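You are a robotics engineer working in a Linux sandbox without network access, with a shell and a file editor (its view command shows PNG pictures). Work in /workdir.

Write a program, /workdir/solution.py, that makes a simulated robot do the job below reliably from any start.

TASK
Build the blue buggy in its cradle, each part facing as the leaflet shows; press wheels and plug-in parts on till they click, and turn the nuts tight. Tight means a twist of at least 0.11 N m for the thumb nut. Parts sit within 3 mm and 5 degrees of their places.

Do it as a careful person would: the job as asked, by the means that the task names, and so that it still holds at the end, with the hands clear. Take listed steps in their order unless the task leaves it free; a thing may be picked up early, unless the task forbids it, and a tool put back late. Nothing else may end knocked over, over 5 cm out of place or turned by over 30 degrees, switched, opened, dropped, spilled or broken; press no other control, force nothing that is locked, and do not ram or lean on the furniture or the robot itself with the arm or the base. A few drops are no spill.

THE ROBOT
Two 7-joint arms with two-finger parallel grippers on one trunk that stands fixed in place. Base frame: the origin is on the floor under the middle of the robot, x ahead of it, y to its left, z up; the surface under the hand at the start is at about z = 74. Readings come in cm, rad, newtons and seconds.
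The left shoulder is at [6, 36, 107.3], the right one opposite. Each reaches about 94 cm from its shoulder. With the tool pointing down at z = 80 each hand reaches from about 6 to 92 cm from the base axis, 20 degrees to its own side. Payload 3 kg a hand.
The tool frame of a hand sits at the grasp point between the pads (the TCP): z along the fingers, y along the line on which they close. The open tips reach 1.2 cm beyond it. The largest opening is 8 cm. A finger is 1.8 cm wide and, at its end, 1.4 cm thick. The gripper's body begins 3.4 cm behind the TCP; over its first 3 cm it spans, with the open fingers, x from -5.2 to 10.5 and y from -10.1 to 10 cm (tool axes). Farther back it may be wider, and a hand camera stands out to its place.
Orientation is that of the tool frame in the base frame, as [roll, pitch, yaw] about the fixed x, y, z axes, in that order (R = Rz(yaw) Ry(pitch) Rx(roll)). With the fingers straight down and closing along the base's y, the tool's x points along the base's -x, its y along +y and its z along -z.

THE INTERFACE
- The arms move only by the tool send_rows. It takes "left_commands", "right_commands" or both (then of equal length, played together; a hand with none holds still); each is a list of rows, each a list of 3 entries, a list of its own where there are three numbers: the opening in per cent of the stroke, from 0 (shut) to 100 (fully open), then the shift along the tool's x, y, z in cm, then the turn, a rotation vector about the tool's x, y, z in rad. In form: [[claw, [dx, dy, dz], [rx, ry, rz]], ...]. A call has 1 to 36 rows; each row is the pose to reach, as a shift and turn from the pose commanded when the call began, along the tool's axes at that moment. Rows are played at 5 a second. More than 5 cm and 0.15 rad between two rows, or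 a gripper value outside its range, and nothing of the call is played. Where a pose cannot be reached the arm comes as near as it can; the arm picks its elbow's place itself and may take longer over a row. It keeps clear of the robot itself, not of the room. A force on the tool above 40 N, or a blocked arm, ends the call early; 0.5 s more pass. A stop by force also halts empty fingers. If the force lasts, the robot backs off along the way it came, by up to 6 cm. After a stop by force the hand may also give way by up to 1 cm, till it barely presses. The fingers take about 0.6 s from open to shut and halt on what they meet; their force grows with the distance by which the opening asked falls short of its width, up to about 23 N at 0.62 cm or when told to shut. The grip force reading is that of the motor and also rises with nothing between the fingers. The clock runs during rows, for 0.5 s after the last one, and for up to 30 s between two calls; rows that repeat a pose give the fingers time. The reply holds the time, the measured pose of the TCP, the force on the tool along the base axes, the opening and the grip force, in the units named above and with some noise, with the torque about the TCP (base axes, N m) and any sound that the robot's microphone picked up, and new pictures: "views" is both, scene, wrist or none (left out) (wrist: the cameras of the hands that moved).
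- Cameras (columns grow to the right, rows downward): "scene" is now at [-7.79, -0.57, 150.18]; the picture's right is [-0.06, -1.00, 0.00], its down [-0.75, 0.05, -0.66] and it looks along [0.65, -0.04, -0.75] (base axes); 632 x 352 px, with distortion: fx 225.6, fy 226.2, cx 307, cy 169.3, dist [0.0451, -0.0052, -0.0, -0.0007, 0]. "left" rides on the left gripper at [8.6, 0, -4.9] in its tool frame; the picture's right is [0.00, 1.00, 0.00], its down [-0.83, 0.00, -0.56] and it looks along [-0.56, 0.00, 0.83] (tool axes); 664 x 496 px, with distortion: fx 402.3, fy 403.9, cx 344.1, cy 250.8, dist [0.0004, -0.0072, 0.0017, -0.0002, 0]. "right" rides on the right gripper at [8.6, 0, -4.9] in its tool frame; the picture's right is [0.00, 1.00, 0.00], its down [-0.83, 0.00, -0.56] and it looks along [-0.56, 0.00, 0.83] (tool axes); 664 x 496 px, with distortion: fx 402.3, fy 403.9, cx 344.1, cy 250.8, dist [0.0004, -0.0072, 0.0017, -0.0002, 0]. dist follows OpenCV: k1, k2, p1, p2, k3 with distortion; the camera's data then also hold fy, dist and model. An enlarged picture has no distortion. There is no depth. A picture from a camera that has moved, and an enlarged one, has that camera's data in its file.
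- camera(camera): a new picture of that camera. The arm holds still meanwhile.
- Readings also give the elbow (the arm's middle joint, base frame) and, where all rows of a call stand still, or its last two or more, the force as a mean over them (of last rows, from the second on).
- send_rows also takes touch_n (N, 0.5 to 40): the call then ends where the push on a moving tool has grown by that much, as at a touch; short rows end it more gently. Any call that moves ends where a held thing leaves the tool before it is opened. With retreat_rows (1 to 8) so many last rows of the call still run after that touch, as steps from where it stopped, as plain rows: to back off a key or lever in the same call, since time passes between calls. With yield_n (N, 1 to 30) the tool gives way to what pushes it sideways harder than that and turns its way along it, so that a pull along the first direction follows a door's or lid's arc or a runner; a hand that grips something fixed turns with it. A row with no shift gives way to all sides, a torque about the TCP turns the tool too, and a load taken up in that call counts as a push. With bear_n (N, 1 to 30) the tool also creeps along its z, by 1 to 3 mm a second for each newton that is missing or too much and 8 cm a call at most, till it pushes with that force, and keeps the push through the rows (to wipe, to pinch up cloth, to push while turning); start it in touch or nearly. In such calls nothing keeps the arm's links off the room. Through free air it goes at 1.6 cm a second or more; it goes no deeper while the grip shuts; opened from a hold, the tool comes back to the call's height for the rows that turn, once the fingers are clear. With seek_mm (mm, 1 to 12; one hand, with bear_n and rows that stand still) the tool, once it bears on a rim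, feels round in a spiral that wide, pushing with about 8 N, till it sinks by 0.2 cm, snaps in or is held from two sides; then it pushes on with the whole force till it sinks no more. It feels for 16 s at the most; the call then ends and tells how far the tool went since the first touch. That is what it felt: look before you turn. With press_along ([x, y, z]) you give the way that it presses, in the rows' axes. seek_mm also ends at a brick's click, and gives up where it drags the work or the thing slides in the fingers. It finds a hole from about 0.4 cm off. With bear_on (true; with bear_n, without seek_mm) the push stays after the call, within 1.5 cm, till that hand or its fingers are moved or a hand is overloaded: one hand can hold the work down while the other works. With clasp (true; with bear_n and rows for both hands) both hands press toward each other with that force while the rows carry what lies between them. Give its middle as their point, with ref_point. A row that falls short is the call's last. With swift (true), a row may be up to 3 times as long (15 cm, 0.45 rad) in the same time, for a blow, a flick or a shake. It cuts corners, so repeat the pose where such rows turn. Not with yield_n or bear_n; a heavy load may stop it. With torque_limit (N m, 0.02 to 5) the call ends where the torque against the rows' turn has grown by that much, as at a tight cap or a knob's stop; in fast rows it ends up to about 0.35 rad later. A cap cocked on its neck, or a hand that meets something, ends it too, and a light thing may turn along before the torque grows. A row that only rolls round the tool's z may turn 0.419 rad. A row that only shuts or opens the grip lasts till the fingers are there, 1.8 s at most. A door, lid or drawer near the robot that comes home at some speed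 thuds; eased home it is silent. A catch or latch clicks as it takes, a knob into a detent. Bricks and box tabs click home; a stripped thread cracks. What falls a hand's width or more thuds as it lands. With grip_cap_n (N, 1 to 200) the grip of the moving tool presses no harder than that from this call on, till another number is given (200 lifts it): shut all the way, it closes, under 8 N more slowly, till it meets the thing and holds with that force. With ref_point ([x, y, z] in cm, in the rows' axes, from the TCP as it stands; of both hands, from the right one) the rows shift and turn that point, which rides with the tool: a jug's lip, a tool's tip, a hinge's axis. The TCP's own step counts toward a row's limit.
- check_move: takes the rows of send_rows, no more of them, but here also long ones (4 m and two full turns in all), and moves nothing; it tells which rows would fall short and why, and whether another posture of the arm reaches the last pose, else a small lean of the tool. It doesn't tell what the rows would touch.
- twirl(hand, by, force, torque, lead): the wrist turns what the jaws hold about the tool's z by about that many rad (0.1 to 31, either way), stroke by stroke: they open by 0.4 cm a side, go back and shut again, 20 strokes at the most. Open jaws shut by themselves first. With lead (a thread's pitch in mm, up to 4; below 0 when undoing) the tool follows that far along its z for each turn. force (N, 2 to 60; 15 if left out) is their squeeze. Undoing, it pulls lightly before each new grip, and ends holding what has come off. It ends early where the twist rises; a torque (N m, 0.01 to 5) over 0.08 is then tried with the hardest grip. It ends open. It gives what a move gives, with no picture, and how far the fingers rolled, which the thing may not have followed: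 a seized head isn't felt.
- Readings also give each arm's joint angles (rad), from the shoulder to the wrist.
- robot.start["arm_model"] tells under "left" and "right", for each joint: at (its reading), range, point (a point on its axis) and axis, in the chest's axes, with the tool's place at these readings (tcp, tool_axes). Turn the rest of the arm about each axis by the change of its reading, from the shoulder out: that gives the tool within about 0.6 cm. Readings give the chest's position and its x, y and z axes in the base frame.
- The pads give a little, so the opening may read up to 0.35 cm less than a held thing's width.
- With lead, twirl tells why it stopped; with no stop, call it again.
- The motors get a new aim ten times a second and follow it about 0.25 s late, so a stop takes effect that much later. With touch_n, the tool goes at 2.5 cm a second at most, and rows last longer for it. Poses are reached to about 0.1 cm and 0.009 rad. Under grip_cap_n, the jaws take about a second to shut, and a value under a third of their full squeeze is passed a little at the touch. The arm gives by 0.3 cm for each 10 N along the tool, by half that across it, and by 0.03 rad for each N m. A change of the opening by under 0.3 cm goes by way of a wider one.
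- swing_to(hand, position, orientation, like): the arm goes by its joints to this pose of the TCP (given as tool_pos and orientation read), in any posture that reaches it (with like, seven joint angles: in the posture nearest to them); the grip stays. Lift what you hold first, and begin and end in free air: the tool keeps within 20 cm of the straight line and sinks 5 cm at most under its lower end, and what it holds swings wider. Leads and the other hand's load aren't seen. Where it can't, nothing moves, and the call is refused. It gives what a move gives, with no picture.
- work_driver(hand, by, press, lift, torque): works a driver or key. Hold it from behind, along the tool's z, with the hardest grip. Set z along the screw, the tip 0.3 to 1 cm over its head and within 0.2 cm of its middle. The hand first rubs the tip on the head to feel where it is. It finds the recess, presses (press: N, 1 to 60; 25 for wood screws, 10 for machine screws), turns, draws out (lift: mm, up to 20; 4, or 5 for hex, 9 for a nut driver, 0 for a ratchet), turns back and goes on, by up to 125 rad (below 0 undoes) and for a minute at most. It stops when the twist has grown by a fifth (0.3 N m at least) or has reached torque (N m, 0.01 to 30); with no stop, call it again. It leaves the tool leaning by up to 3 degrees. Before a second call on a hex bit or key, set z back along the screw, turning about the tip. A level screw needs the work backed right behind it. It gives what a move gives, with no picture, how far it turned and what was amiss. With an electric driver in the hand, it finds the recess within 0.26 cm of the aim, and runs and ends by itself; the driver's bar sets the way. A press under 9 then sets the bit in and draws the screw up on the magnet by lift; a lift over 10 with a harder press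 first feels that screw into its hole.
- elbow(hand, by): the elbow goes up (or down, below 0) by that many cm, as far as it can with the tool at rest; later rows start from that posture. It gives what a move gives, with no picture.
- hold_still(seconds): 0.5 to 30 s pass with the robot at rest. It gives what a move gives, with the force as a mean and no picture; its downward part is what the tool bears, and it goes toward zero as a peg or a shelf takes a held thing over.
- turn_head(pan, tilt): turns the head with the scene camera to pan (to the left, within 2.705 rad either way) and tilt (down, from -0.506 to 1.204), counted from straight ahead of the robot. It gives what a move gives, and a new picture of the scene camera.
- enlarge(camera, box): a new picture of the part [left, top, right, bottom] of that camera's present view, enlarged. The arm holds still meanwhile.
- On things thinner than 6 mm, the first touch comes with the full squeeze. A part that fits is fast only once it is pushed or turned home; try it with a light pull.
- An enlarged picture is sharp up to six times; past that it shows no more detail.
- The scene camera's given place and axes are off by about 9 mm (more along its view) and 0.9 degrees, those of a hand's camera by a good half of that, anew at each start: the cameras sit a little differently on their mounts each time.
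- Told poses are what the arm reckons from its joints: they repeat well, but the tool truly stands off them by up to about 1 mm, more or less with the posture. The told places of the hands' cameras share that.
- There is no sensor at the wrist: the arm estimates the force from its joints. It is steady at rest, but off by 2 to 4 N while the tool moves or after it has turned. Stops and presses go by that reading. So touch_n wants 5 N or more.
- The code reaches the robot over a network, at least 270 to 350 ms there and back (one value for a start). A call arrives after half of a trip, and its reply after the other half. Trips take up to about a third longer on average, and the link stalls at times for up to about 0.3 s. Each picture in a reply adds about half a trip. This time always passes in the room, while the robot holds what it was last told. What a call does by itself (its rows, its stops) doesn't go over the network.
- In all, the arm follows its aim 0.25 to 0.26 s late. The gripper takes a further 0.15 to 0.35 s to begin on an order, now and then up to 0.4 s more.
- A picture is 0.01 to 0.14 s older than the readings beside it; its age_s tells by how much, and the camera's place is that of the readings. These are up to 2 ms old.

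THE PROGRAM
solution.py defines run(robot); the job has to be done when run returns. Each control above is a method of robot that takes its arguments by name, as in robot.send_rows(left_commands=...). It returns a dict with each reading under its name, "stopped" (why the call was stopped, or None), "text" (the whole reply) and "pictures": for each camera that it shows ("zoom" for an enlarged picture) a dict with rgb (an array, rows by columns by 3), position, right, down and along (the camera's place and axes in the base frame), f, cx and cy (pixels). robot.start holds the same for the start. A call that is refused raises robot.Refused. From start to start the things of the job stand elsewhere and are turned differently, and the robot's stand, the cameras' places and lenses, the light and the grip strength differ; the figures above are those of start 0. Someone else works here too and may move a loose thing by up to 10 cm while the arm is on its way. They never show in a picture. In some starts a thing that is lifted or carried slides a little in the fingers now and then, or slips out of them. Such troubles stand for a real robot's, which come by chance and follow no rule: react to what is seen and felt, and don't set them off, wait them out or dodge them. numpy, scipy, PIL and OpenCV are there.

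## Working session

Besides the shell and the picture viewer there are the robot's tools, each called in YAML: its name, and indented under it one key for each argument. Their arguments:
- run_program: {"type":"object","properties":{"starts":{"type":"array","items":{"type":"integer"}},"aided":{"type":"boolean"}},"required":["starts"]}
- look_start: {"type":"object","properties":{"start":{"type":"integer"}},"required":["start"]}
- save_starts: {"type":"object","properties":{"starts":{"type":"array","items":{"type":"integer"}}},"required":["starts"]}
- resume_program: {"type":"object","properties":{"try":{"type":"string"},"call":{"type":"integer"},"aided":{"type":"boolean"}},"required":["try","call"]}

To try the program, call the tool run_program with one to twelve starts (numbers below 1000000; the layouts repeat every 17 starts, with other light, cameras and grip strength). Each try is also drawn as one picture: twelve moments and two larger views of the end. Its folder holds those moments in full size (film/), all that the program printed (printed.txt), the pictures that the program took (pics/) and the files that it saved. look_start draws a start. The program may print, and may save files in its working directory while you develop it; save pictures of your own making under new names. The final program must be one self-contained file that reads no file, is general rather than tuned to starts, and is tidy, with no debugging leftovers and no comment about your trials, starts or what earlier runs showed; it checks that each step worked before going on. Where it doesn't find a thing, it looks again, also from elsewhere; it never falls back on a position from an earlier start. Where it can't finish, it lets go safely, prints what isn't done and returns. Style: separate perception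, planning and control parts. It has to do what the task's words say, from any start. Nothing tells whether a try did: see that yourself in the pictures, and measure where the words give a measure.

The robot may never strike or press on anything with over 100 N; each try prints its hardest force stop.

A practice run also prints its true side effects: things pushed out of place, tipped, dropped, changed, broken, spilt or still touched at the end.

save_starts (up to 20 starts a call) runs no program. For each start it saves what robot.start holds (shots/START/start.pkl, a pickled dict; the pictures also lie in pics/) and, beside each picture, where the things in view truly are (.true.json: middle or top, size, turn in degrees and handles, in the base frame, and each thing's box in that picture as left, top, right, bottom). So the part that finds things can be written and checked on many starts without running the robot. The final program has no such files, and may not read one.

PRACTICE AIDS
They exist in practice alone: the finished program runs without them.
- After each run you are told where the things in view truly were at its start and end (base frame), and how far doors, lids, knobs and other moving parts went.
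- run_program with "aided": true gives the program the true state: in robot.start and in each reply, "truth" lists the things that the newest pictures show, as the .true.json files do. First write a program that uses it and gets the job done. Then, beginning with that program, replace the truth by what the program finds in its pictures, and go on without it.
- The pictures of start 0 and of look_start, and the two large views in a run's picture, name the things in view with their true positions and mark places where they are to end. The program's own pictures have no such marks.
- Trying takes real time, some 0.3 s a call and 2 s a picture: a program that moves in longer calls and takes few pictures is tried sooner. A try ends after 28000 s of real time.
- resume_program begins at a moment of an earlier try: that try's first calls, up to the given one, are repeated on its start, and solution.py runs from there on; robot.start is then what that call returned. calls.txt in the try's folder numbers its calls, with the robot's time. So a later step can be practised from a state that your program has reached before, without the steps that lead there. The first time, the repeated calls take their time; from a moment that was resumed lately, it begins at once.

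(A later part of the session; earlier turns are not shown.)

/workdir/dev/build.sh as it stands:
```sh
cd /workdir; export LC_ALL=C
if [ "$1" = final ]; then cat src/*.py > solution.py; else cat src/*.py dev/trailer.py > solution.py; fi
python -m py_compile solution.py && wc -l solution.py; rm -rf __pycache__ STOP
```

```bash
cd /workdir && timeout 500 python dev/t22.py 7 0 1 2 3 4 5 6 7 8 9 10 11 12 13 14 15 16 | cut -c1-150; cat /tmp/c2.txt
```

```text
0 strip [11.  2. -2.] | l lean  0 w1.2+1.4 c0.8+0.6 | l lean  0 w1.2+0.9 c0.2+0.6 SPOT  2.4s
0 16s
1 computer [-18. -19.  -2.] | l lean 45 w6.6+1.4 c1.3+1.1 | r lean  0 w4.2+0.9 c0.0+0.0 [1. 0.] HANDOVER 1.7 2.0s
1 16s
2 nut [-18.  24.  -4.] | l lean 34 w2.0+1.4 c1.5+0.5 | l lean 34 w2.0+0.9 c0.5+0.5 SPOT  2.2s
2 wheel [-12.  -5.  -2.] | r lean 11 w5.8+1.4 c0.7+0.2 | r lean 11 w5.8+0.9 c0.1+0.2 SPOT  4.6s
2 strip [-14.  35.  -3.] | l lean 48 w1.2+1.4 c1.4+0.0 | l lean 11 w1.2+0.9 c0.1+0.0 SPOT  2.0s
2 25s
3 strip [ 2.  8. -2.] | r lean 34 w5.6+0.7 c1.7+0.3 | r lean 34 w5.6+0.9 c0.5+0.3 SPOT  0.7s
3 sensor [  5. -36.  -4.] | r lean  0 w4.4+1.4 c1.3+0.2 | r lean  0 w4.4+0.9 c0.5+0.2 SPOT  4.0s
3 sensor [  6. -17.  -2.] | l lean 45 w4.4+1.4 c1.9+0.5 | r lean  0 w1.5+0.9 c0.0+0.6 [-5.7  0. ] HANDOVER 1.1 1.7s
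3 19s
4 nut [-15.  29.  -2.] | l lean 34 w2.0+1.4 c1.1+0.5 | l lean 34 w2.0+0.9 c0.5+0.5 SPOT  3.9s
4 nut [-14.  33.  -2.] | l lean 34 w2.0+1.4 c1.1+0.5 | l lean 34 w2.0+0.9 c0.5+0.5 SPOT  2.0s
4 22s
5 sensor [-17.  -8.  -2.] | r lean 28 w1.5+1.4 c0.7+0.6 | r lean 11 w1.5+0.9 c0.3+0.6 SPOT  0.2s
5 deck [  8. -13.  -1.] | r lean  0 w3.8+1.4 c0.0+0.6 | r lean  0 w3.8+0.9 c0.8+0.6 SPOT  0.3s
5 nut [-14.  24.  -2.] | l lean 23 w2.0+1.4 c0.8+0.5 | l lean 23 w2.0+0.9 c0.2+0.5 SPOT  2.3s
5 18s
6 nut [23. 25. -4.] | l lean 11 w2.0+1.4 c0.5+0.2 | l lean 11 w2.0+0.9 c0.2+0.2 SPOT  1.6s
6 17s
7 driver [  2. -41.  -3.] | l lean 34 w3.4+1.4 c1.3+0.5 | r lean 23 w1.6+0.9 c0.2+0.2 [0.6 0. ] HANDOVER 1.2 1.1s
7 strip [-6. 38. -4.] | l lean 11 w1.2+1.4 c0.6+0.0 | l lean 11 w1.2+0.9 c0.1+0.0 SPOT  2.0s
7 15s
8 nut [-17.  19.  -3.] | l lean 45 w2.0+1.4 c2.2+0.5 | l lean 23 w2.0+0.9 c1.3+0.5 SPOT  4.9s
8 nut [-16.  11.  -3.] | r lean  0 w2.0+1.4 c0.1+0.2 | r lean  0 w2.0+0.9 c0.1+0.2 SPOT  24.8s
8 nut [  3. -17.  -2.] | l lean 22 w2.0+1.4 c1.7+0.5 | r lean 34 w2.0+0.9 c0.5+0.5 SPOT HANDOVER 1.2 6.7s
8 sensor [ 13. -37.  -4.] | r lean 23 w4.4+1.4 c1.2+0.5 | l lean 45 w1.5+0.9 c0.6+1.1 [-5.7  0. ] HANDOVER 0.9 2.2s
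8 51s
9 driver [-14.  -9.  -1.] | r lean  0 w1.6+1.4 c0.0+0.0 | r lean  0 w1.6+0.9 c0.0+0.0 SPOT  18.7s
9 wheel [-1. 37. -4.] | l lean  0 w5.8+1.4 c0.1+0.0 | l lean  0 w5.8+0.9 c0.0+0.0 SPOT  18.5s
9 nut [22. 25. -4.] | l lean 11 w2.0+1.4 c0.6+0.2 | l lean 11 w2.0+0.9 c0.0+0.2 SPOT  3.8s
9 nut [11. -2. -2.] | l lean 22 w2.0+1.4 c0.5+0.2 | l lean 23 w2.0+0.9 c0.5+0.2 SPOT  2.0s
9 sensor [ 20. -27.  -4.] | r lean  0 w2.9+1.4 c0.4+0.3 | r lean  0 w2.9+0.9 c0.0+0.3 SPOT  5.2s
9 sensor [-11. -17.  -2.] | l lean 22 w4.4+1.4 c1.5+0.2 | l lean 68 w4.4+0.9 c2.0+0.2 SPOT  1.0s
9 68s
10 wheel [-16.  -7.  -3.] | r lean 26 w5.8+1.4 c0.8+0.0 | r lean  0 w5.8+0.9 c0.0+0.0 SPOT  1.9s
10 battery [ 5. 38. -3.] | l lean 22 w3.3+1.4 c0.3+0.3 | r lean 11 w2.4+0.9 c0.2+0.2 [0. 0.] HANDOVER 1.1 1.9s
10 sensor [-12. -38.  -4.] | r lean 23 w4.4+1.4 c1.5+0.5 | r lean 68 w4.4+0.9 c2.4+0.5 SPOT  0.9s
10 27s
11 wheel [-16. -18.  -3.] | r lean 17 w5.8+1.4 c0.7+0.5 | r lean 45 w5.8+0.9 c0.7+0.5 SPOT  2.1s
11 17s
12 wheel [-7. 38. -4.] | l lean 11 w5.8+1.4 c0.1+0.2 | l lean 11 w5.8+0.9 c0.1+0.2 SPOT  4.4s
12 strip [-14.   7.  -2.] | l lean  0 w1.2+1.4 c0.1+0.0 | l lean  0 w1.2+0.9 c0.0+0.0 SPOT  1.9s
12 19s
13 nut [-17.  28.  -4.] | l lean 23 w2.0+1.4 c0.7+0.5 | l lean 23 w2.0+0.9 c0.2+0.5 SPOT  1.8s
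13 sensor [  8. -39.  -4.] | r lean  0 w4.4+1.4 c0.9+0.2 | r lean  0 w4.4+0.9 c0.6+0.2 SPOT  3.6s
13 sensor [  6. -17.  -2.] | l lean 45 w4.4+1.4 c2.1+0.5 | r lean  0 w1.5+0.9 c0.2+0.6 [-5.7  0. ] HANDOVER 1.1 1.8s
13 21s
14 wheel [-16. -28.  -3.] | l lean 18 w5.8+1.4 c1.2+0.5 | l lean 45 w5.8+0.9 c0.7+0.5 SPOT  1.8s
14 nut [11.  5. -2.] | l lean 11 w2.0+1.4 c0.4+0.2 | l lean 11 w2.0+0.9 c0.2+0.2 SPOT  1.5s
14 driver [ -1. -37.  -3.] | l lean  1 w1.6+1.4 c0.8+1.1 | l lean 36 w1.6+0.9 c0.4+1.1 SPOT  4.7s
14 23s
15 nut [-7.  8. -2.] | r lean 22 w2.0+1.4 c0.4+0.5 | r lean 23 w2.0+0.9 c0.4+0.5 SPOT  1.9s
15 strip [18. 37. -4.] | l lean  0 w1.2+1.4 c0.1+0.0 | l lean  0 w1.2+0.9 c0.0+0.0 SPOT  1.9s
15 15s
16 wheel [-17. -22.  -3.] | l lean 13 w5.8+1.4 c0.8+0.2 | l lean 11 w5.8+0.9 c0.0+0.2 SPOT  1.7s
16 spacer [-17.  31.  -4.] | l lean 30 w1.2+1.4 c1.4+1.0 | l lean 30 w1.2+0.9 c0.5+1.0 SPOT  19.7s
16 strip [19. 24. -4.] | l lean 22 w5.6+1.4 c2.3+0.8 | l lean  1 w5.6+0.9 c0.8+0.8 SPOT  6.6s
16 strip [ 6. 17. -2.] | l lean 23 w5.6+1.4 c1.4+0.8 | r lean  0 w1.2+0.9 c0.0+0.0 SPOT HANDOVER 0.8 7.0s
16 56s
ok   3 L13 motor front [-18.6 -22.5] [0. 1. 0.] g0.3 ['wheelr34/w5.8>r34/w5.8 c2.2 spot', 'l34/w2.2>r34/w6.4 c1.8 spot', 'l0/w1.9>l0/w1.9 c1.4 SEAT'] 29s
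ok   126 L5 motor back [ 20.2 -26.1] [0. 1. 0.] g0.3 ['deckr0/w3.8>r0/w3.8 c1.2 spot', 'deckl0/w1.4>l0/w1.4 c1.8 spot', 'r30/w2.0>r30/w2.0 c5.5 spot', 'l22/w6.4>l45/w6.4 c3.9 spot', 'r0/w1.9>r0/w1.9 c0.7 SEAT'] 15s
ok   53 L12 motor cradle [7.7 7. ] [0. 0. 1.] g0.0 ['l22/w1.9>r0/w1.9 c-2.7 SEAT'] 2s
ok   34 L1 motor front [-16.6  -1. ] [0. 1. 0.] g0.0 ['deckr0/w1.4>r0/w1.4 c0.9 spot', 'r15/w6.4>r15/w6.4 c3.5 spot', 'l34/w6.4>l34/w6.4 c4.5 spot', 'r0/w1.9>r0/w1.9 c0.4 SEAT'] 13s
```

```bash
cd /workdir; sh dev/build.sh
```

```text
2370 solution.py
```

run_program:
  starts: [205,206,209,213,214,215,216,217,218,223]
  aided: true

```text
start 205: the program ran to its end; ended at 1281 s after 495 calls; force stops 0; side effects: none; picture: runs/043_start205/film.png
truly, at the start (base frame, cm): drive motor middle [36.6, 19.4, 76.9], turned 5.0 degrees; drive motor middle [36.6, -7.4, 76.9], turned 175.0 degrees; buggy battery middle [29.6, 29.9, 77.4], turned -105.0 degrees; deck spacer middle [54.5, 17.1, 77.7], turned 63.0 degrees; deck spacer middle [41.1, 14.4, 77.7], turned 11.0 degrees; deck spacer middle [62.6, 38.9, 75.9], turned -91.0 degrees; deck spacer middle [57.7, 30.0, 77.7], turned -70.0 degrees; upper deck middle [50.0, -9.0, 77.4], turned -90.0 degrees; drive wheel middle [50.6, 24.2, 76.5], turned 2.0 degrees; drive wheel middle [35.1, -21.0, 76.5], turned 98.0 degrees; thumb nut middle [58.6, 44.4, 74.6], turned -143.0 degrees; thumb nut middle [57.8, 16.6, 76.4], turned 165.0 degrees; thumb nut middle [38.7, 28.3, 76.4], turned -128.0 degrees; thumb nut middle [54.3, 38.7, 76.4], turned 165.0 degrees; computer board middle [25.0, -12.9, 76.1], turned 20.0 degrees; driver board middle [35.7, -31.5, 75.1], turned 159.0 degrees
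truly, at the end (base frame, cm): drive motor middle [42.4, 10.1, 79.5], turned 81.0 degrees; deck spacer middle [48.8, 2.4, 80.3], turned 29.0 degrees; deck spacer middle [48.8, 9.5, 80.3], turned -163.0 degrees; deck spacer middle [37.2, 9.6, 80.3], turned -82.0 degrees; upper deck middle [43.0, 6.0, 82.2], turned -90.0 degrees; drive wheel middle [40.1, 0.4, 79.5], turned -1.0 degrees; drive wheel middle [40.3, 11.6, 79.5], turned -1.0 degrees; thumb nut middle [48.8, 2.3, 83.2], turned 138.0 degrees; thumb nut middle [48.8, 9.5, 83.2], turned 105.0 degrees; thumb nut middle [37.2, 9.7, 83.2], turned 169.0 degrees; thumb nut middle [37.2, 2.5, 83.2], turned 80.0 degrees; computer board middle [44.0, 6.0, 84.1], turned -91.0 degrees; driver board middle [43.6, 6.0, 85.7], turned -91.0 degrees; range finder middle [37.0, 6.1, 84.0], turned -90.0 degrees; light bar middle [42.9, 1.8, 83.4], turned -90.0 degrees; light bar middle [43.0, 10.2, 83.4], turned -90.0 degrees
Setback: the strip does not lie as it did.
Setback: the strip does not go home.
The buggy is built.

start 206: the program ran to its end; ended at 886 s after 322 calls; force stops 0; side effects: rv nut3 is still touched; picture: runs/043_start206/film.png
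truly, at the start (base frame, cm): drive motor middle [36.6, 19.4, 76.9], turned 5.0 degrees; drive motor middle [36.6, -7.4, 76.9], turned 175.0 degrees; buggy battery middle [65.3, 35.1, 75.6], turned 116.0 degrees; deck spacer middle [52.4, 33.8, 77.7], turned -56.0 degrees; deck spacer middle [38.2, 23.3, 77.7], turned -70.0 degrees; deck spacer middle [53.1, 13.4, 77.7], turned 69.0 degrees; deck spacer middle [39.0, 26.5, 77.7], turned 101.0 degrees; upper deck middle [50.0, -9.0, 77.4], turned -90.0 degrees; drive wheel middle [30.7, 12.7, 76.5], turned 106.0 degrees; drive wheel middle [30.7, 0.8, 76.5], turned -144.0 degrees; thumb nut middle [32.5, 25.6, 76.4], turned -137.0 degrees; thumb nut middle [35.9, 42.5, 74.6], turned 141.0 degrees; thumb nut middle [56.0, 43.9, 74.6], turned -43.0 degrees; thumb nut middle [24.9, 30.3, 74.6], turned -66.0 degrees; computer board middle [50.4, -19.8, 76.8], turned 16.0 degrees; driver board middle [55.1, -29.8, 75.6], turned -174.0 degrees
truly, at the end (base frame, cm): upper deck middle [43.0, 6.1, 82.2], turned -92.0 degrees; drive wheel middle [30.8, 12.7, 76.5], turned 106.0 degrees; drive wheel middle [30.7, 0.8, 76.5], turned -144.0 degrees; thumb nut middle [48.7, 2.3, 83.2], turned 162.0 degrees; thumb nut middle [37.1, 2.7, 83.2], turned -20.0 degrees; thumb nut middle [49.0, 9.5, 83.2], turned -119.0 degrees; thumb nut middle [24.9, 30.4, 80.6], turned -78.0 degrees; computer board middle [50.4, -19.8, 76.8], turned 15.0 degrees; driver board middle [55.1, -29.9, 75.5], turned -175.0 degrees; range finder middle [49.1, -30.9, 75.4], turned 58.0 degrees; light bar middle [27.7, 41.9, 74.5], turned -26.0 degrees; lower deck middle [43.1, 6.1, 80.1], turned -92.0 degrees; grey project board middle [44.1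, 6.0, 76.2], turned -90.0 degrees
Setback: the spacer slipped in the fingers.
Setback: the left arm has no free way.
Setback: the left hand fell 1.8 cm short (None).
Setback: the left hand fell 1.8 cm short (None).
Setback: the left hand fell 1.8 cm short (None).
Setback: the left hand fell 1.8 cm short (None).
Setback: the left hand fell 1.8 cm short (None).
Setback: the left hand fell 1.8 cm short (None).
Setback: the left hand fell 1.8 cm short (None).
Setback: the left hand fell 1.8 cm short (None).
Setback: the left hand fell 1.8 cm short (None).
Setback: the left hand fell 1.8 cm short (None).
Setback: the left hand fell 1.8 cm short (None).
Setback: the left hand fell 1.8 cm short (None).
Setback: the left hand fell 1.8 cm short (None).
Setback: the left hand fell 1.8 cm short (None).
Setback: the left hand fell 1.8 cm short (None).
Setback: the left hand fell 1.8 cm short (None).
Stopped: the nut takes too many tries.
Stopped: the left hand fell 1.8 cm short (None).
Not fitted: 1 x nut, 2 x wheel, 1 x computer, 1 x driver, 1 x sensor, 2 x strip.

start 209: the program ran to its end; ended at 1413 s after 537 calls; force stops 0; side effects: none; picture: runs/043_start209/film.png
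truly, at the start (base frame, cm): drive motor middle [36.6, 19.4, 76.9], turned 5.0 degrees; drive motor middle [36.6, -7.3, 76.9], turned 175.0 degrees; buggy battery middle [47.2, 17.6, 77.4], turned 25.0 degrees; deck spacer middle [31.6, 6.0, 77.7], turned 165.0 degrees; deck spacer middle [48.6, 25.7, 77.7], turned 148.0 degrees; deck spacer middle [50.4, 38.7, 77.7], turned 82.0 degrees; deck spacer middle [56.8, 13.6, 77.7], turned 6.0 degrees; upper deck middle [51.2, -7.4, 77.4], turned 94.0 degrees; drive wheel middle [33.2, 42.2, 75.3], turned -179.0 degrees; drive wheel middle [29.2, -23.7, 76.5], turned -174.0 degrees; thumb nut middle [29.3, 29.6, 76.4], turned -1.0 degrees; thumb nut middle [41.1, 34.4, 76.4], turned 160.0 degrees; thumb nut middle [47.1, 46.8, 74.6], turned 148.0 degrees; thumb nut middle [26.4, 11.7, 74.6], turned 157.0 degrees; computer board middle [42.6, -23.2, 76.8], turned 10.0 degrees; driver board middle [56.3, 7.5, 76.9], turned 130.0 degrees
truly, at the end (base frame, cm): upper deck middle [42.9, 6.0, 82.2], turned -91.0 degrees; drive wheel middle [40.1, 0.5, 79.5], turned -1.0 degrees; drive wheel middle [40.3, 11.7, 79.5], turned 178.0 degrees; thumb nut middle [37.2, 9.7, 83.2], turned -28.0 degrees; thumb nut middle [37.1, 2.5, 83.2], turned 114.0 degrees; thumb nut middle [48.8, 9.6, 83.2], turned 63.0 degrees; thumb nut middle [48.7, 2.4, 83.2], turned 153.0 degrees; computer board middle [43.9, 6.0, 84.1], turned -91.0 degrees; driver board middle [43.5, 6.0, 85.7], turned -91.0 degrees; range finder middle [37.0, 6.1, 84.0], turned -91.0 degrees; light bar middle [43.0, 10.2, 83.4], turned 90.0 degrees; light bar middle [42.9, 1.8, 83.4], turned 89.0 degrees
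Setback: the motor does not lie as it did.
Setback: the battery slipped in the fingers.
Setback: the battery slipped in the fingers.
Setback: the left arm has no free way.
Setback: the strip does not lie as it did.
The buggy is built.

start 213: the program ran to its end; ended at 1470 s after 587 calls; force stops 0; side effects: none; picture: runs/043_start213/film.png
truly, at the start (base frame, cm): drive motor middle [51.6, 24.3, 76.9], turned 5.0 degrees; drive motor middle [51.6, -2.4, 76.9], turned 175.0 degrees; buggy battery middle [59.8, 37.1, 77.4], turned -50.0 degrees; deck spacer middle [48.8, 15.6, 77.7], turned 148.0 degrees; deck spacer middle [62.3, 47.0, 74.6], turned 180.0 degrees; deck spacer middle [49.5, 28.0, 77.7], turned 111.0 degrees; deck spacer middle [64.8, 29.0, 77.7], turned -42.0 degrees; upper deck middle [64.8, -9.3, 77.4], turned -26.0 degrees; drive wheel middle [57.0, 48.4, 74.7], turned -83.0 degrees; drive wheel middle [45.4, -13.2, 76.5], turned -148.0 degrees; thumb nut middle [80.2, 35.9, 74.6], turned 131.0 degrees; thumb nut middle [49.2, 33.2, 76.4], turned -145.0 degrees; thumb nut middle [65.9, 44.4, 76.4], turned -109.0 degrees; thumb nut middle [69.0, 8.5, 76.4], turned 34.0 degrees; computer board middle [58.0, -28.0, 75.0], turned 152.0 degrees; driver board middle [44.2, 2.0, 76.9], turned -27.0 degrees
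truly, at the end (base frame, cm): drive motor middle [57.4, 15.2, 79.5], turned 79.0 degrees; drive motor middle [57.1, 7.0, 79.5], turned 97.0 degrees; buggy battery middle [58.0, 11.1, 80.0], turned -91.0 degrees; deck spacer middle [52.3, 14.9, 80.3], turned -40.0 degrees; deck spacer middle [63.7, 7.3, 80.3], turned 92.0 degrees; deck spacer middle [63.8, 14.6, 80.3], turned -12.0 degrees; upper deck middle [58.0, 11.1, 82.2], turned -91.0 degrees; drive wheel middle [55.0, 5.6, 79.5], turned -1.0 degrees; drive wheel middle [55.4, 16.8, 79.5], turned -4.0 degrees; thumb nut middle [52.1, 7.6, 83.2], turned -22.0 degrees; thumb nut middle [63.7, 7.4, 83.2], turned 148.0 degrees; thumb nut middle [63.9, 14.5, 83.2], turned -172.0 degrees; thumb nut middle [52.3, 14.8, 83.2], turned 21.0 degrees; computer board middle [59.0, 11.0, 84.1], turned -92.0 degrees; driver board middle [58.6, 11.0, 85.7], turned -91.0 degrees; range finder middle [52.0, 11.2, 84.0], turned -92.0 degrees
Setback: the spacer slipped in the fingers.
Setback: the deck slipped in the fingers.
Setback: the nut slipped in the fingers.
Setback: the computer slipped in the fingers.
The buggy is built.

start 214: the program ran to its end; ended at 1292 s after 500 calls; force stops 0; side effects: none; picture: runs/043_start214/film.png
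truly, at the start (base frame, cm): drive motor middle [46.6, 24.4, 76.9], turned 5.0 degrees; drive motor middle [46.6, -2.4, 76.9], turned 175.0 degrees; buggy battery middle [58.1, 49.4, 75.2], turned 114.0 degrees; deck spacer middle [36.4, 19.4, 75.9], turned -169.0 degrees; deck spacer middle [36.1, 30.9, 74.6], turned 95.0 degrees; deck spacer middle [46.1, 37.4, 77.7], turned -14.0 degrees; deck spacer middle [56.4, 32.1, 77.7], turned -161.0 degrees; upper deck middle [64.8, -10.7, 77.4], turned 177.0 degrees; drive wheel middle [61.3, 25.1, 76.5], turned 94.0 degrees; drive wheel middle [36.8, 4.3, 75.5], turned 162.0 degrees; thumb nut middle [65.6, 15.6, 76.4], turned 48.0 degrees; thumb nut middle [48.6, 42.2, 76.4], turned 113.0 degrees; thumb nut middle [64.4, 48.6, 74.6], turned -111.0 degrees; thumb nut middle [39.7, 38.9, 76.4], turned -152.0 degrees; computer board middle [66.3, 6.2, 76.8], turned 103.0 degrees; driver board middle [59.4, -26.3, 75.1], turned -49.0 degrees
truly, at the end (base frame, cm): drive motor middle [52.2, 7.0, 79.5], turned 97.0 degrees; deck spacer middle [58.7, 7.3, 80.3], turned -170.0 degrees; upper deck middle [53.0, 11.1, 82.2], turned -91.0 degrees; drive wheel middle [50.0, 5.5, 79.5], turned 179.0 degrees; drive wheel middle [50.4, 16.7, 79.5], turned -2.0 degrees; thumb nut middle [58.7, 7.3, 83.2], turned 107.0 degrees; thumb nut middle [47.1, 7.6, 83.2], turned 27.0 degrees; thumb nut middle [58.9, 14.5, 83.2], turned 132.0 degrees; thumb nut middle [47.3, 14.8, 83.2], turned 113.0 degrees; computer board middle [54.0, 11.0, 84.1], turned -92.0 degrees; driver board middle [53.6, 11.1, 85.7], turned -92.0 degrees; range finder middle [47.0, 11.2, 84.0], turned -91.0 degrees; light bar middle [53.1, 15.3, 83.4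], turned 89.0 degrees; light bar middle [52.9, 6.9, 83.4], turned 88.0 degrees
Setback: the spacer slipped in the fingers.
The buggy is built.

start 215: the program ran to its end; ended at 1171 s after 449 calls; force stops 0; side effects: none; picture: runs/043_start215/film.png
truly, at the start (base frame, cm): drive motor middle [36.6, 14.4, 76.9], turned 5.0 degrees; drive motor middle [36.6, -12.3, 76.9], turned 175.0 degrees; buggy battery middle [57.2, 31.5, 77.4], turned 38.0 degrees; deck spacer middle [63.1, 39.2, 75.9], turned 174.0 degrees; deck spacer middle [57.6, -4.5, 77.7], turned -136.0 degrees; deck spacer middle [57.3, 11.6, 77.7], turned 3.0 degrees; deck spacer middle [54.0, 19.1, 77.7], turned 127.0 degrees; upper deck middle [50.0, -14.0, 77.4], turned -90.0 degrees; drive wheel middle [30.1, 4.3, 76.5], turned 84.0 degrees; drive wheel middle [27.0, -16.7, 75.6], turned 43.0 degrees; thumb nut middle [29.3, 25.1, 76.4], turned -79.0 degrees; thumb nut middle [48.3, 29.2, 76.4], turned -168.0 degrees; thumb nut middle [63.7, 33.3, 74.6], turned -156.0 degrees; thumb nut middle [54.9, 39.9, 74.6], turned -7.0 degrees; computer board middle [36.1, -36.6, 75.0], turned 7.0 degrees; driver board middle [32.0, -3.5, 76.9], turned 179.0 degrees
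truly, at the end (base frame, cm): deck spacer middle [48.7, -2.7, 80.3], turned 131.0 degrees; upper deck middle [42.9, 1.1, 82.2], turned -91.0 degrees; drive wheel middle [40.1, -4.5, 79.5], turned 179.0 degrees; drive wheel middle [40.3, 6.7, 79.5], turned 178.0 degrees; thumb nut middle [37.2, 4.7, 83.2], turned -131.0 degrees; thumb nut middle [48.7, -2.7, 83.2], turned 112.0 degrees; thumb nut middle [48.8, 4.5, 83.2], turned 135.0 degrees; thumb nut middle [37.1, -2.5, 83.2], turned -88.0 degrees; computer board middle [43.9, 1.0, 84.1], turned -90.0 degrees; driver board middle [43.5, 1.0, 85.7], turned -91.0 degrees; range finder middle [37.0, 1.2, 84.0], turned -91.0 degrees; light bar middle [42.9, -3.1, 83.4], turned -91.0 degrees; light bar middle [43.0, 5.2, 83.4], turned 89.0 degrees
The buggy is built.

start 216: the program ran to its end; ended at 1343 s after 507 calls; force stops 0; side effects: none; picture: runs/043_start216/film.png
truly, at the start (base frame, cm): drive motor middle [46.6, 9.4, 76.9], turned 5.0 degrees; drive motor middle [46.6, -17.4, 76.9], turned 175.0 degrees; buggy battery middle [70.4, 35.0, 75.6], turned -165.0 degrees; deck spacer middle [38.6, 23.3, 77.7], turned -162.0 degrees; deck spacer middle [36.0, 8.1, 75.9], turned 147.0 degrees; deck spacer middle [38.6, 13.8, 77.7], turned -76.0 degrees; deck spacer middle [64.6, -9.2, 77.7], turned 18.0 degrees; upper deck middle [60.0, -19.0, 77.4], turned -90.0 degrees; drive wheel middle [46.4, 34.3, 74.7], turned -40.0 degrees; drive wheel middle [65.6, -39.9, 75.4], turned -108.0 degrees; thumb nut middle [51.7, 27.7, 76.4], turned -65.0 degrees; thumb nut middle [59.2, 33.7, 74.6], turned -64.0 degrees; thumb nut middle [40.5, -1.6, 76.4], turned -15.0 degrees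; thumb nut middle [66.0, -5.8, 76.4], turned 100.0 degrees; computer board middle [40.7, -39.4, 76.3], turned -42.0 degrees; driver board middle [60.1, -28.7, 76.9], turned -70.0 degrees
truly, at the end (base frame, cm): drive motor middle [52.3, -8.1, 79.5], turned 98.0 degrees; deck spacer middle [47.1, -7.5, 80.3], turned 147.0 degrees; deck spacer middle [58.8, -7.6, 80.3], turned 71.0 degrees; upper deck middle [53.0, -3.9, 82.2], turned -91.0 degrees; drive wheel middle [50.3, 1.7, 79.5], turned 179.0 degrees; drive wheel middle [50.2, -9.5, 79.5], turned 179.0 degrees; thumb nut middle [58.8, -0.4, 83.2], turned -116.0 degrees; thumb nut middle [47.2, -7.5, 83.2], turned -105.0 degrees; thumb nut middle [58.8, -7.6, 83.2], turned -64.0 degrees; thumb nut middle [47.2, -0.3, 83.2], turned -166.0 degrees; computer board middle [54.0, -3.9, 84.1], turned -90.0 degrees; driver board middle [53.6, -3.9, 85.7], turned -91.0 degrees; range finder middle [47.1, -3.8, 84.0], turned -91.0 degrees; light bar middle [53.0, -8.1, 83.4], turned 89.0 degrees; light bar middle [53.1, 0.3, 83.4], turned 89.0 degrees
Setback: the motor slipped in the fingers.
Setback: the battery slipped in the fingers.
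Setback: the left hand fell 0.2 cm short (None).
The buggy is built.

start 217: the program ran to its end; ended at 1217 s after 465 calls; force stops 0; side effects: none; picture: runs/043_start217/film.png
truly, at the start (base frame, cm): drive motor middle [36.6, 4.4, 76.9], turned 5.0 degrees; drive motor middle [36.6, -22.3, 76.9], turned 175.0 degrees; buggy battery middle [36.5, 27.8, 76.8], turned 1.0 degrees; deck spacer middle [54.5, 22.8, 77.7], turned 77.0 degrees; deck spacer middle [39.7, 9.6, 77.7], turned 162.0 degrees; deck spacer middle [39.4, 16.0, 77.7], turned 12.0 degrees; deck spacer middle [54.0, -13.5, 77.7], turned 167.0 degrees; upper deck middle [42.5, -33.8, 77.4], turned 149.0 degrees; drive wheel middle [59.8, 23.5, 76.5], turned 87.0 degrees; drive wheel middle [28.2, -35.6, 76.5], turned -2.0 degrees; thumb nut middle [45.6, 28.2, 74.6], turned 64.0 degrees; thumb nut middle [26.1, 18.9, 74.6], turned -95.0 degrees; thumb nut middle [26.2, 5.8, 74.6], turned 160.0 degrees; thumb nut middle [26.1, -5.7, 74.6], turned -92.0 degrees; computer board middle [42.0, -47.2, 75.0], turned -90.0 degrees; driver board middle [60.1, -36.9, 76.9], turned -128.0 degrees
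truly, at the end (base frame, cm): drive motor middle [42.4, -4.8, 79.5], turned 80.0 degrees; drive motor middle [42.2, -13.0, 79.5], turned 97.0 degrees; buggy battery middle [43.0, -8.9, 80.0], turned -91.0 degrees; deck spacer middle [48.7, -12.7, 80.3], turned 40.0 degrees; deck spacer middle [37.3, -5.2, 80.3], turned -175.0 degrees; deck spacer middle [37.1, -12.4, 80.3], turned 66.0 degrees; deck spacer middle [48.8, -5.5, 80.3], turned 113.0 degrees; upper deck middle [43.0, -8.9, 82.2], turned -91.0 degrees; drive wheel middle [40.4, -3.2, 79.5], turned -2.0 degrees; drive wheel middle [40.1, -14.5, 79.5], turned 179.0 degrees; thumb nut middle [37.3, -5.2, 83.2], turned 3.0 degrees; thumb nut middle [37.1, -12.4, 83.2], turned 155.0 degrees; thumb nut middle [48.7, -12.7, 83.2], turned 138.0 degrees; thumb nut middle [48.9, -5.5, 83.2], turned -173.0 degrees; computer board middle [44.0, -8.9, 84.1], turned -91.0 degrees; driver board middle [43.6, -8.9, 85.7], turned -91.0 degrees
The buggy is built.

start 218: the program ran to its end; ended at 1245 s after 474 calls; force stops 0; side effects: none; picture: runs/043_start218/film.png
truly, at the start (base frame, cm): drive motor middle [36.6, 19.4, 76.9], turned 5.0 degrees; drive motor middle [36.6, -7.4, 76.9], turned 175.0 degrees; buggy battery middle [29.8, 5.9, 77.4], turned 1.0 degrees; deck spacer middle [44.8, 14.3, 77.7], turned -97.0 degrees; deck spacer middle [52.7, -2.2, 77.7], turned -81.0 degrees; deck spacer middle [50.4, 28.6, 77.7], turned 21.0 degrees; deck spacer middle [27.3, 33.5, 75.9], turned 92.0 degrees; upper deck middle [50.0, -9.0, 77.4], turned -90.0 degrees; drive wheel middle [49.7, 43.4, 74.7], turned 159.0 degrees; drive wheel middle [26.9, -22.3, 75.6], turned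 116.0 degrees; thumb nut middle [54.4, 11.2, 76.4], turned 128.0 degrees; thumb nut middle [33.1, 14.4, 76.4], turned 126.0 degrees; thumb nut middle [34.1, 29.7, 76.4], turned 28.0 degrees; thumb nut middle [35.4, 39.9, 76.4], turned 48.0 degrees; computer board middle [58.6, -23.7, 76.8], turned -135.0 degrees; driver board middle [42.1, -30.6, 75.3], turned 167.0 degrees
truly, at the end (base frame, cm): drive motor middle [42.5, 10.3, 79.5], turned 80.0 degrees; deck spacer middle [49.0, 9.6, 80.3], turned -143.0 degrees; deck spacer middle [37.4, 9.9, 80.3], turned 17.0 degrees; upper deck middle [43.1, 6.2, 82.2], turned -91.0 degrees; drive wheel middle [40.1, 0.6, 79.5], turned 179.0 degrees; drive wheel middle [40.4, 11.8, 79.5], turned -2.0 degrees; thumb nut middle [37.3, 9.9, 83.2], turned -133.0 degrees; thumb nut middle [48.8, 2.4, 83.2], turned 136.0 degrees; thumb nut middle [37.2, 2.7, 83.2], turned -40.0 degrees; thumb nut middle [48.9, 9.6, 83.2], turned -7.0 degrees; computer board middle [44.1, 6.1, 84.1], turned -91.0 degrees; driver board middle [43.7, 6.2, 85.7], turned -91.0 degrees; range finder middle [37.1, 6.3, 84.0], turned -91.0 degrees; light bar middle [43.0, 2.0, 83.4], turned 88.0 degrees; light bar middle [43.2, 10.4, 83.4], turned -91.0 degrees
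The buggy is built.

start 223: the program ran to its end; ended at 1400 s after 522 calls; force stops 1, the hardest at 40 N; side effects: none; picture: runs/043_start223/film.png
truly, at the start (base frame, cm): drive motor middle [36.6, 19.4, 76.9], turned 5.0 degrees; drive motor middle [36.6, -7.3, 76.9], turned 175.0 degrees; buggy battery middle [65.3, 35.1, 75.6], turned 116.0 degrees; deck spacer middle [52.4, 33.8, 77.7], turned -56.0 degrees; deck spacer middle [38.2, 23.3, 77.7], turned -70.0 degrees; deck spacer middle [53.1, 13.4, 77.7], turned 69.0 degrees; deck spacer middle [39.0, 26.5, 77.7], turned 101.0 degrees; upper deck middle [50.0, -9.0, 77.4], turned -90.0 degrees; drive wheel middle [30.7, 12.7, 76.5], turned 106.0 degrees; drive wheel middle [30.7, 0.8, 76.5], turned -144.0 degrees; thumb nut middle [32.5, 25.6, 76.4], turned -137.0 degrees; thumb nut middle [35.9, 42.5, 74.6], turned 141.0 degrees; thumb nut middle [56.0, 43.9, 74.6], turned -43.0 degrees; thumb nut middle [24.9, 30.3, 74.6], turned -66.0 degrees; computer board middle [50.4, -19.8, 76.8], turned 16.0 degrees; driver board middle [55.1, -29.7, 75.6], turned -174.0 degrees
truly, at the end (base frame, cm): drive motor middle [42.4, 10.2, 79.5], turned 80.0 degrees; deck spacer middle [37.3, 9.8, 80.3], turned -41.0 degrees; deck spacer middle [48.9, 9.6, 80.3], turned -9.0 degrees; upper deck middle [43.0, 6.1, 82.2], turned -91.0 degrees; drive wheel middle [40.4, 11.8, 79.5], turned -1.0 degrees; drive wheel middle [40.1, 0.6, 79.5], turned -1.0 degrees; thumb nut middle [48.7, 2.4, 83.2], turned 169.0 degrees; thumb nut middle [37.1, 2.6, 83.2], turned -14.0 degrees; thumb nut middle [48.9, 9.6, 83.2], turned -130.0 degrees; thumb nut middle [37.3, 9.8, 83.2], turned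 137.0 degrees; computer board middle [44.0, 6.1, 84.1], turned -91.0 degrees; driver board middle [43.6, 6.1, 85.7], turned -90.0 degrees; range finder middle [37.1, 6.2, 84.0], turned -91.0 degrees; light bar middle [43.1, 10.3, 83.4], turned -91.0 degrees; light bar middle [42.9, 1.9, 83.4], turned 89.0 degrees
Setback: the strip does not lie as it did.
The buggy is built.
```

```bash
cd /workdir; wc -l src/*.py; ls runs | tail -15
```

```text
dev/build.sh [final] builds solution.py (dev adds dev/trailer.py: log.txt + rec.pkl per run; touch /workdir/STOP aborts runs). dev/t22.py THRESH layouts = planner-only test.
TODO: battery label band at z=+0.3 (both sides) when upright -> up/down check not yet in code
Context 4: dev/ed.py rep(file_letter, old|(from,to), new); dev/rec.py RUN START a b prints calls. Run 017: pipeline works up to nuts; FRONT nuts: open fingertips must stay >0.7 above deck (sensor socket 0.6 high) or the buggy is swung out.
dev/lg.py RUN [starts] = compact logs; lib.py: R=rec(run,start); b=state(R,n) (Builder at call n); view(b,R,n); truth(R,n,kind); dev/opts.py = dev switches (skip nuts)
Context 5: makeshift_grips/eased/hindrances added; dev/t40 (why no plan), t41 (survey crops), t42 (plan one part): args layout,kind,x,y
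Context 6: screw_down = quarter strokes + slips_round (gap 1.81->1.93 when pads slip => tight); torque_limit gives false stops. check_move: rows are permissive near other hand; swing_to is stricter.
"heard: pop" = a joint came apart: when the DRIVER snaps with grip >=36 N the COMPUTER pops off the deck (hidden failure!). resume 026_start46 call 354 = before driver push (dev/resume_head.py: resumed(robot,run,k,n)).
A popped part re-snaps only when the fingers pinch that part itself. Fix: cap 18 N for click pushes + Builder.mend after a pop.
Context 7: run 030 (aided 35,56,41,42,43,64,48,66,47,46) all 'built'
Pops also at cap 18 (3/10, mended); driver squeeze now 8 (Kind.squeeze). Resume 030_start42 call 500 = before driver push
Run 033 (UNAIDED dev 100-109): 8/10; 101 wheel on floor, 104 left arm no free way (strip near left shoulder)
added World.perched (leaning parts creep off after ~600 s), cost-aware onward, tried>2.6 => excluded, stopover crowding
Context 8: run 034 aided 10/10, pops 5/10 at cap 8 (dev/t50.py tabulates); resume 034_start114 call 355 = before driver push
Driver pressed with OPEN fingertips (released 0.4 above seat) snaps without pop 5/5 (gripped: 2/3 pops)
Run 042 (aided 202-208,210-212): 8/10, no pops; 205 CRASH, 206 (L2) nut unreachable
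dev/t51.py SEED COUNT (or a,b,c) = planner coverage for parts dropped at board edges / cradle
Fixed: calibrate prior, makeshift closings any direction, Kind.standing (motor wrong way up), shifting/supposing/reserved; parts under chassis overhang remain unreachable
   260 src/a_geometry.py
   190 src/b_kit.py
   465 src/c_perception.py
   219 src/cc_world.py
    80 src/d_kinematics.py
   460 src/e_planning.py
   606 src/f_control.py
  2280 total
042_start207
042_start208
042_start210
042_start211
042_start212
043_start205
043_start206
043_start209
043_start213
043_start214
043_start215
043_start216
043_start217
043_start218
043_start223
```

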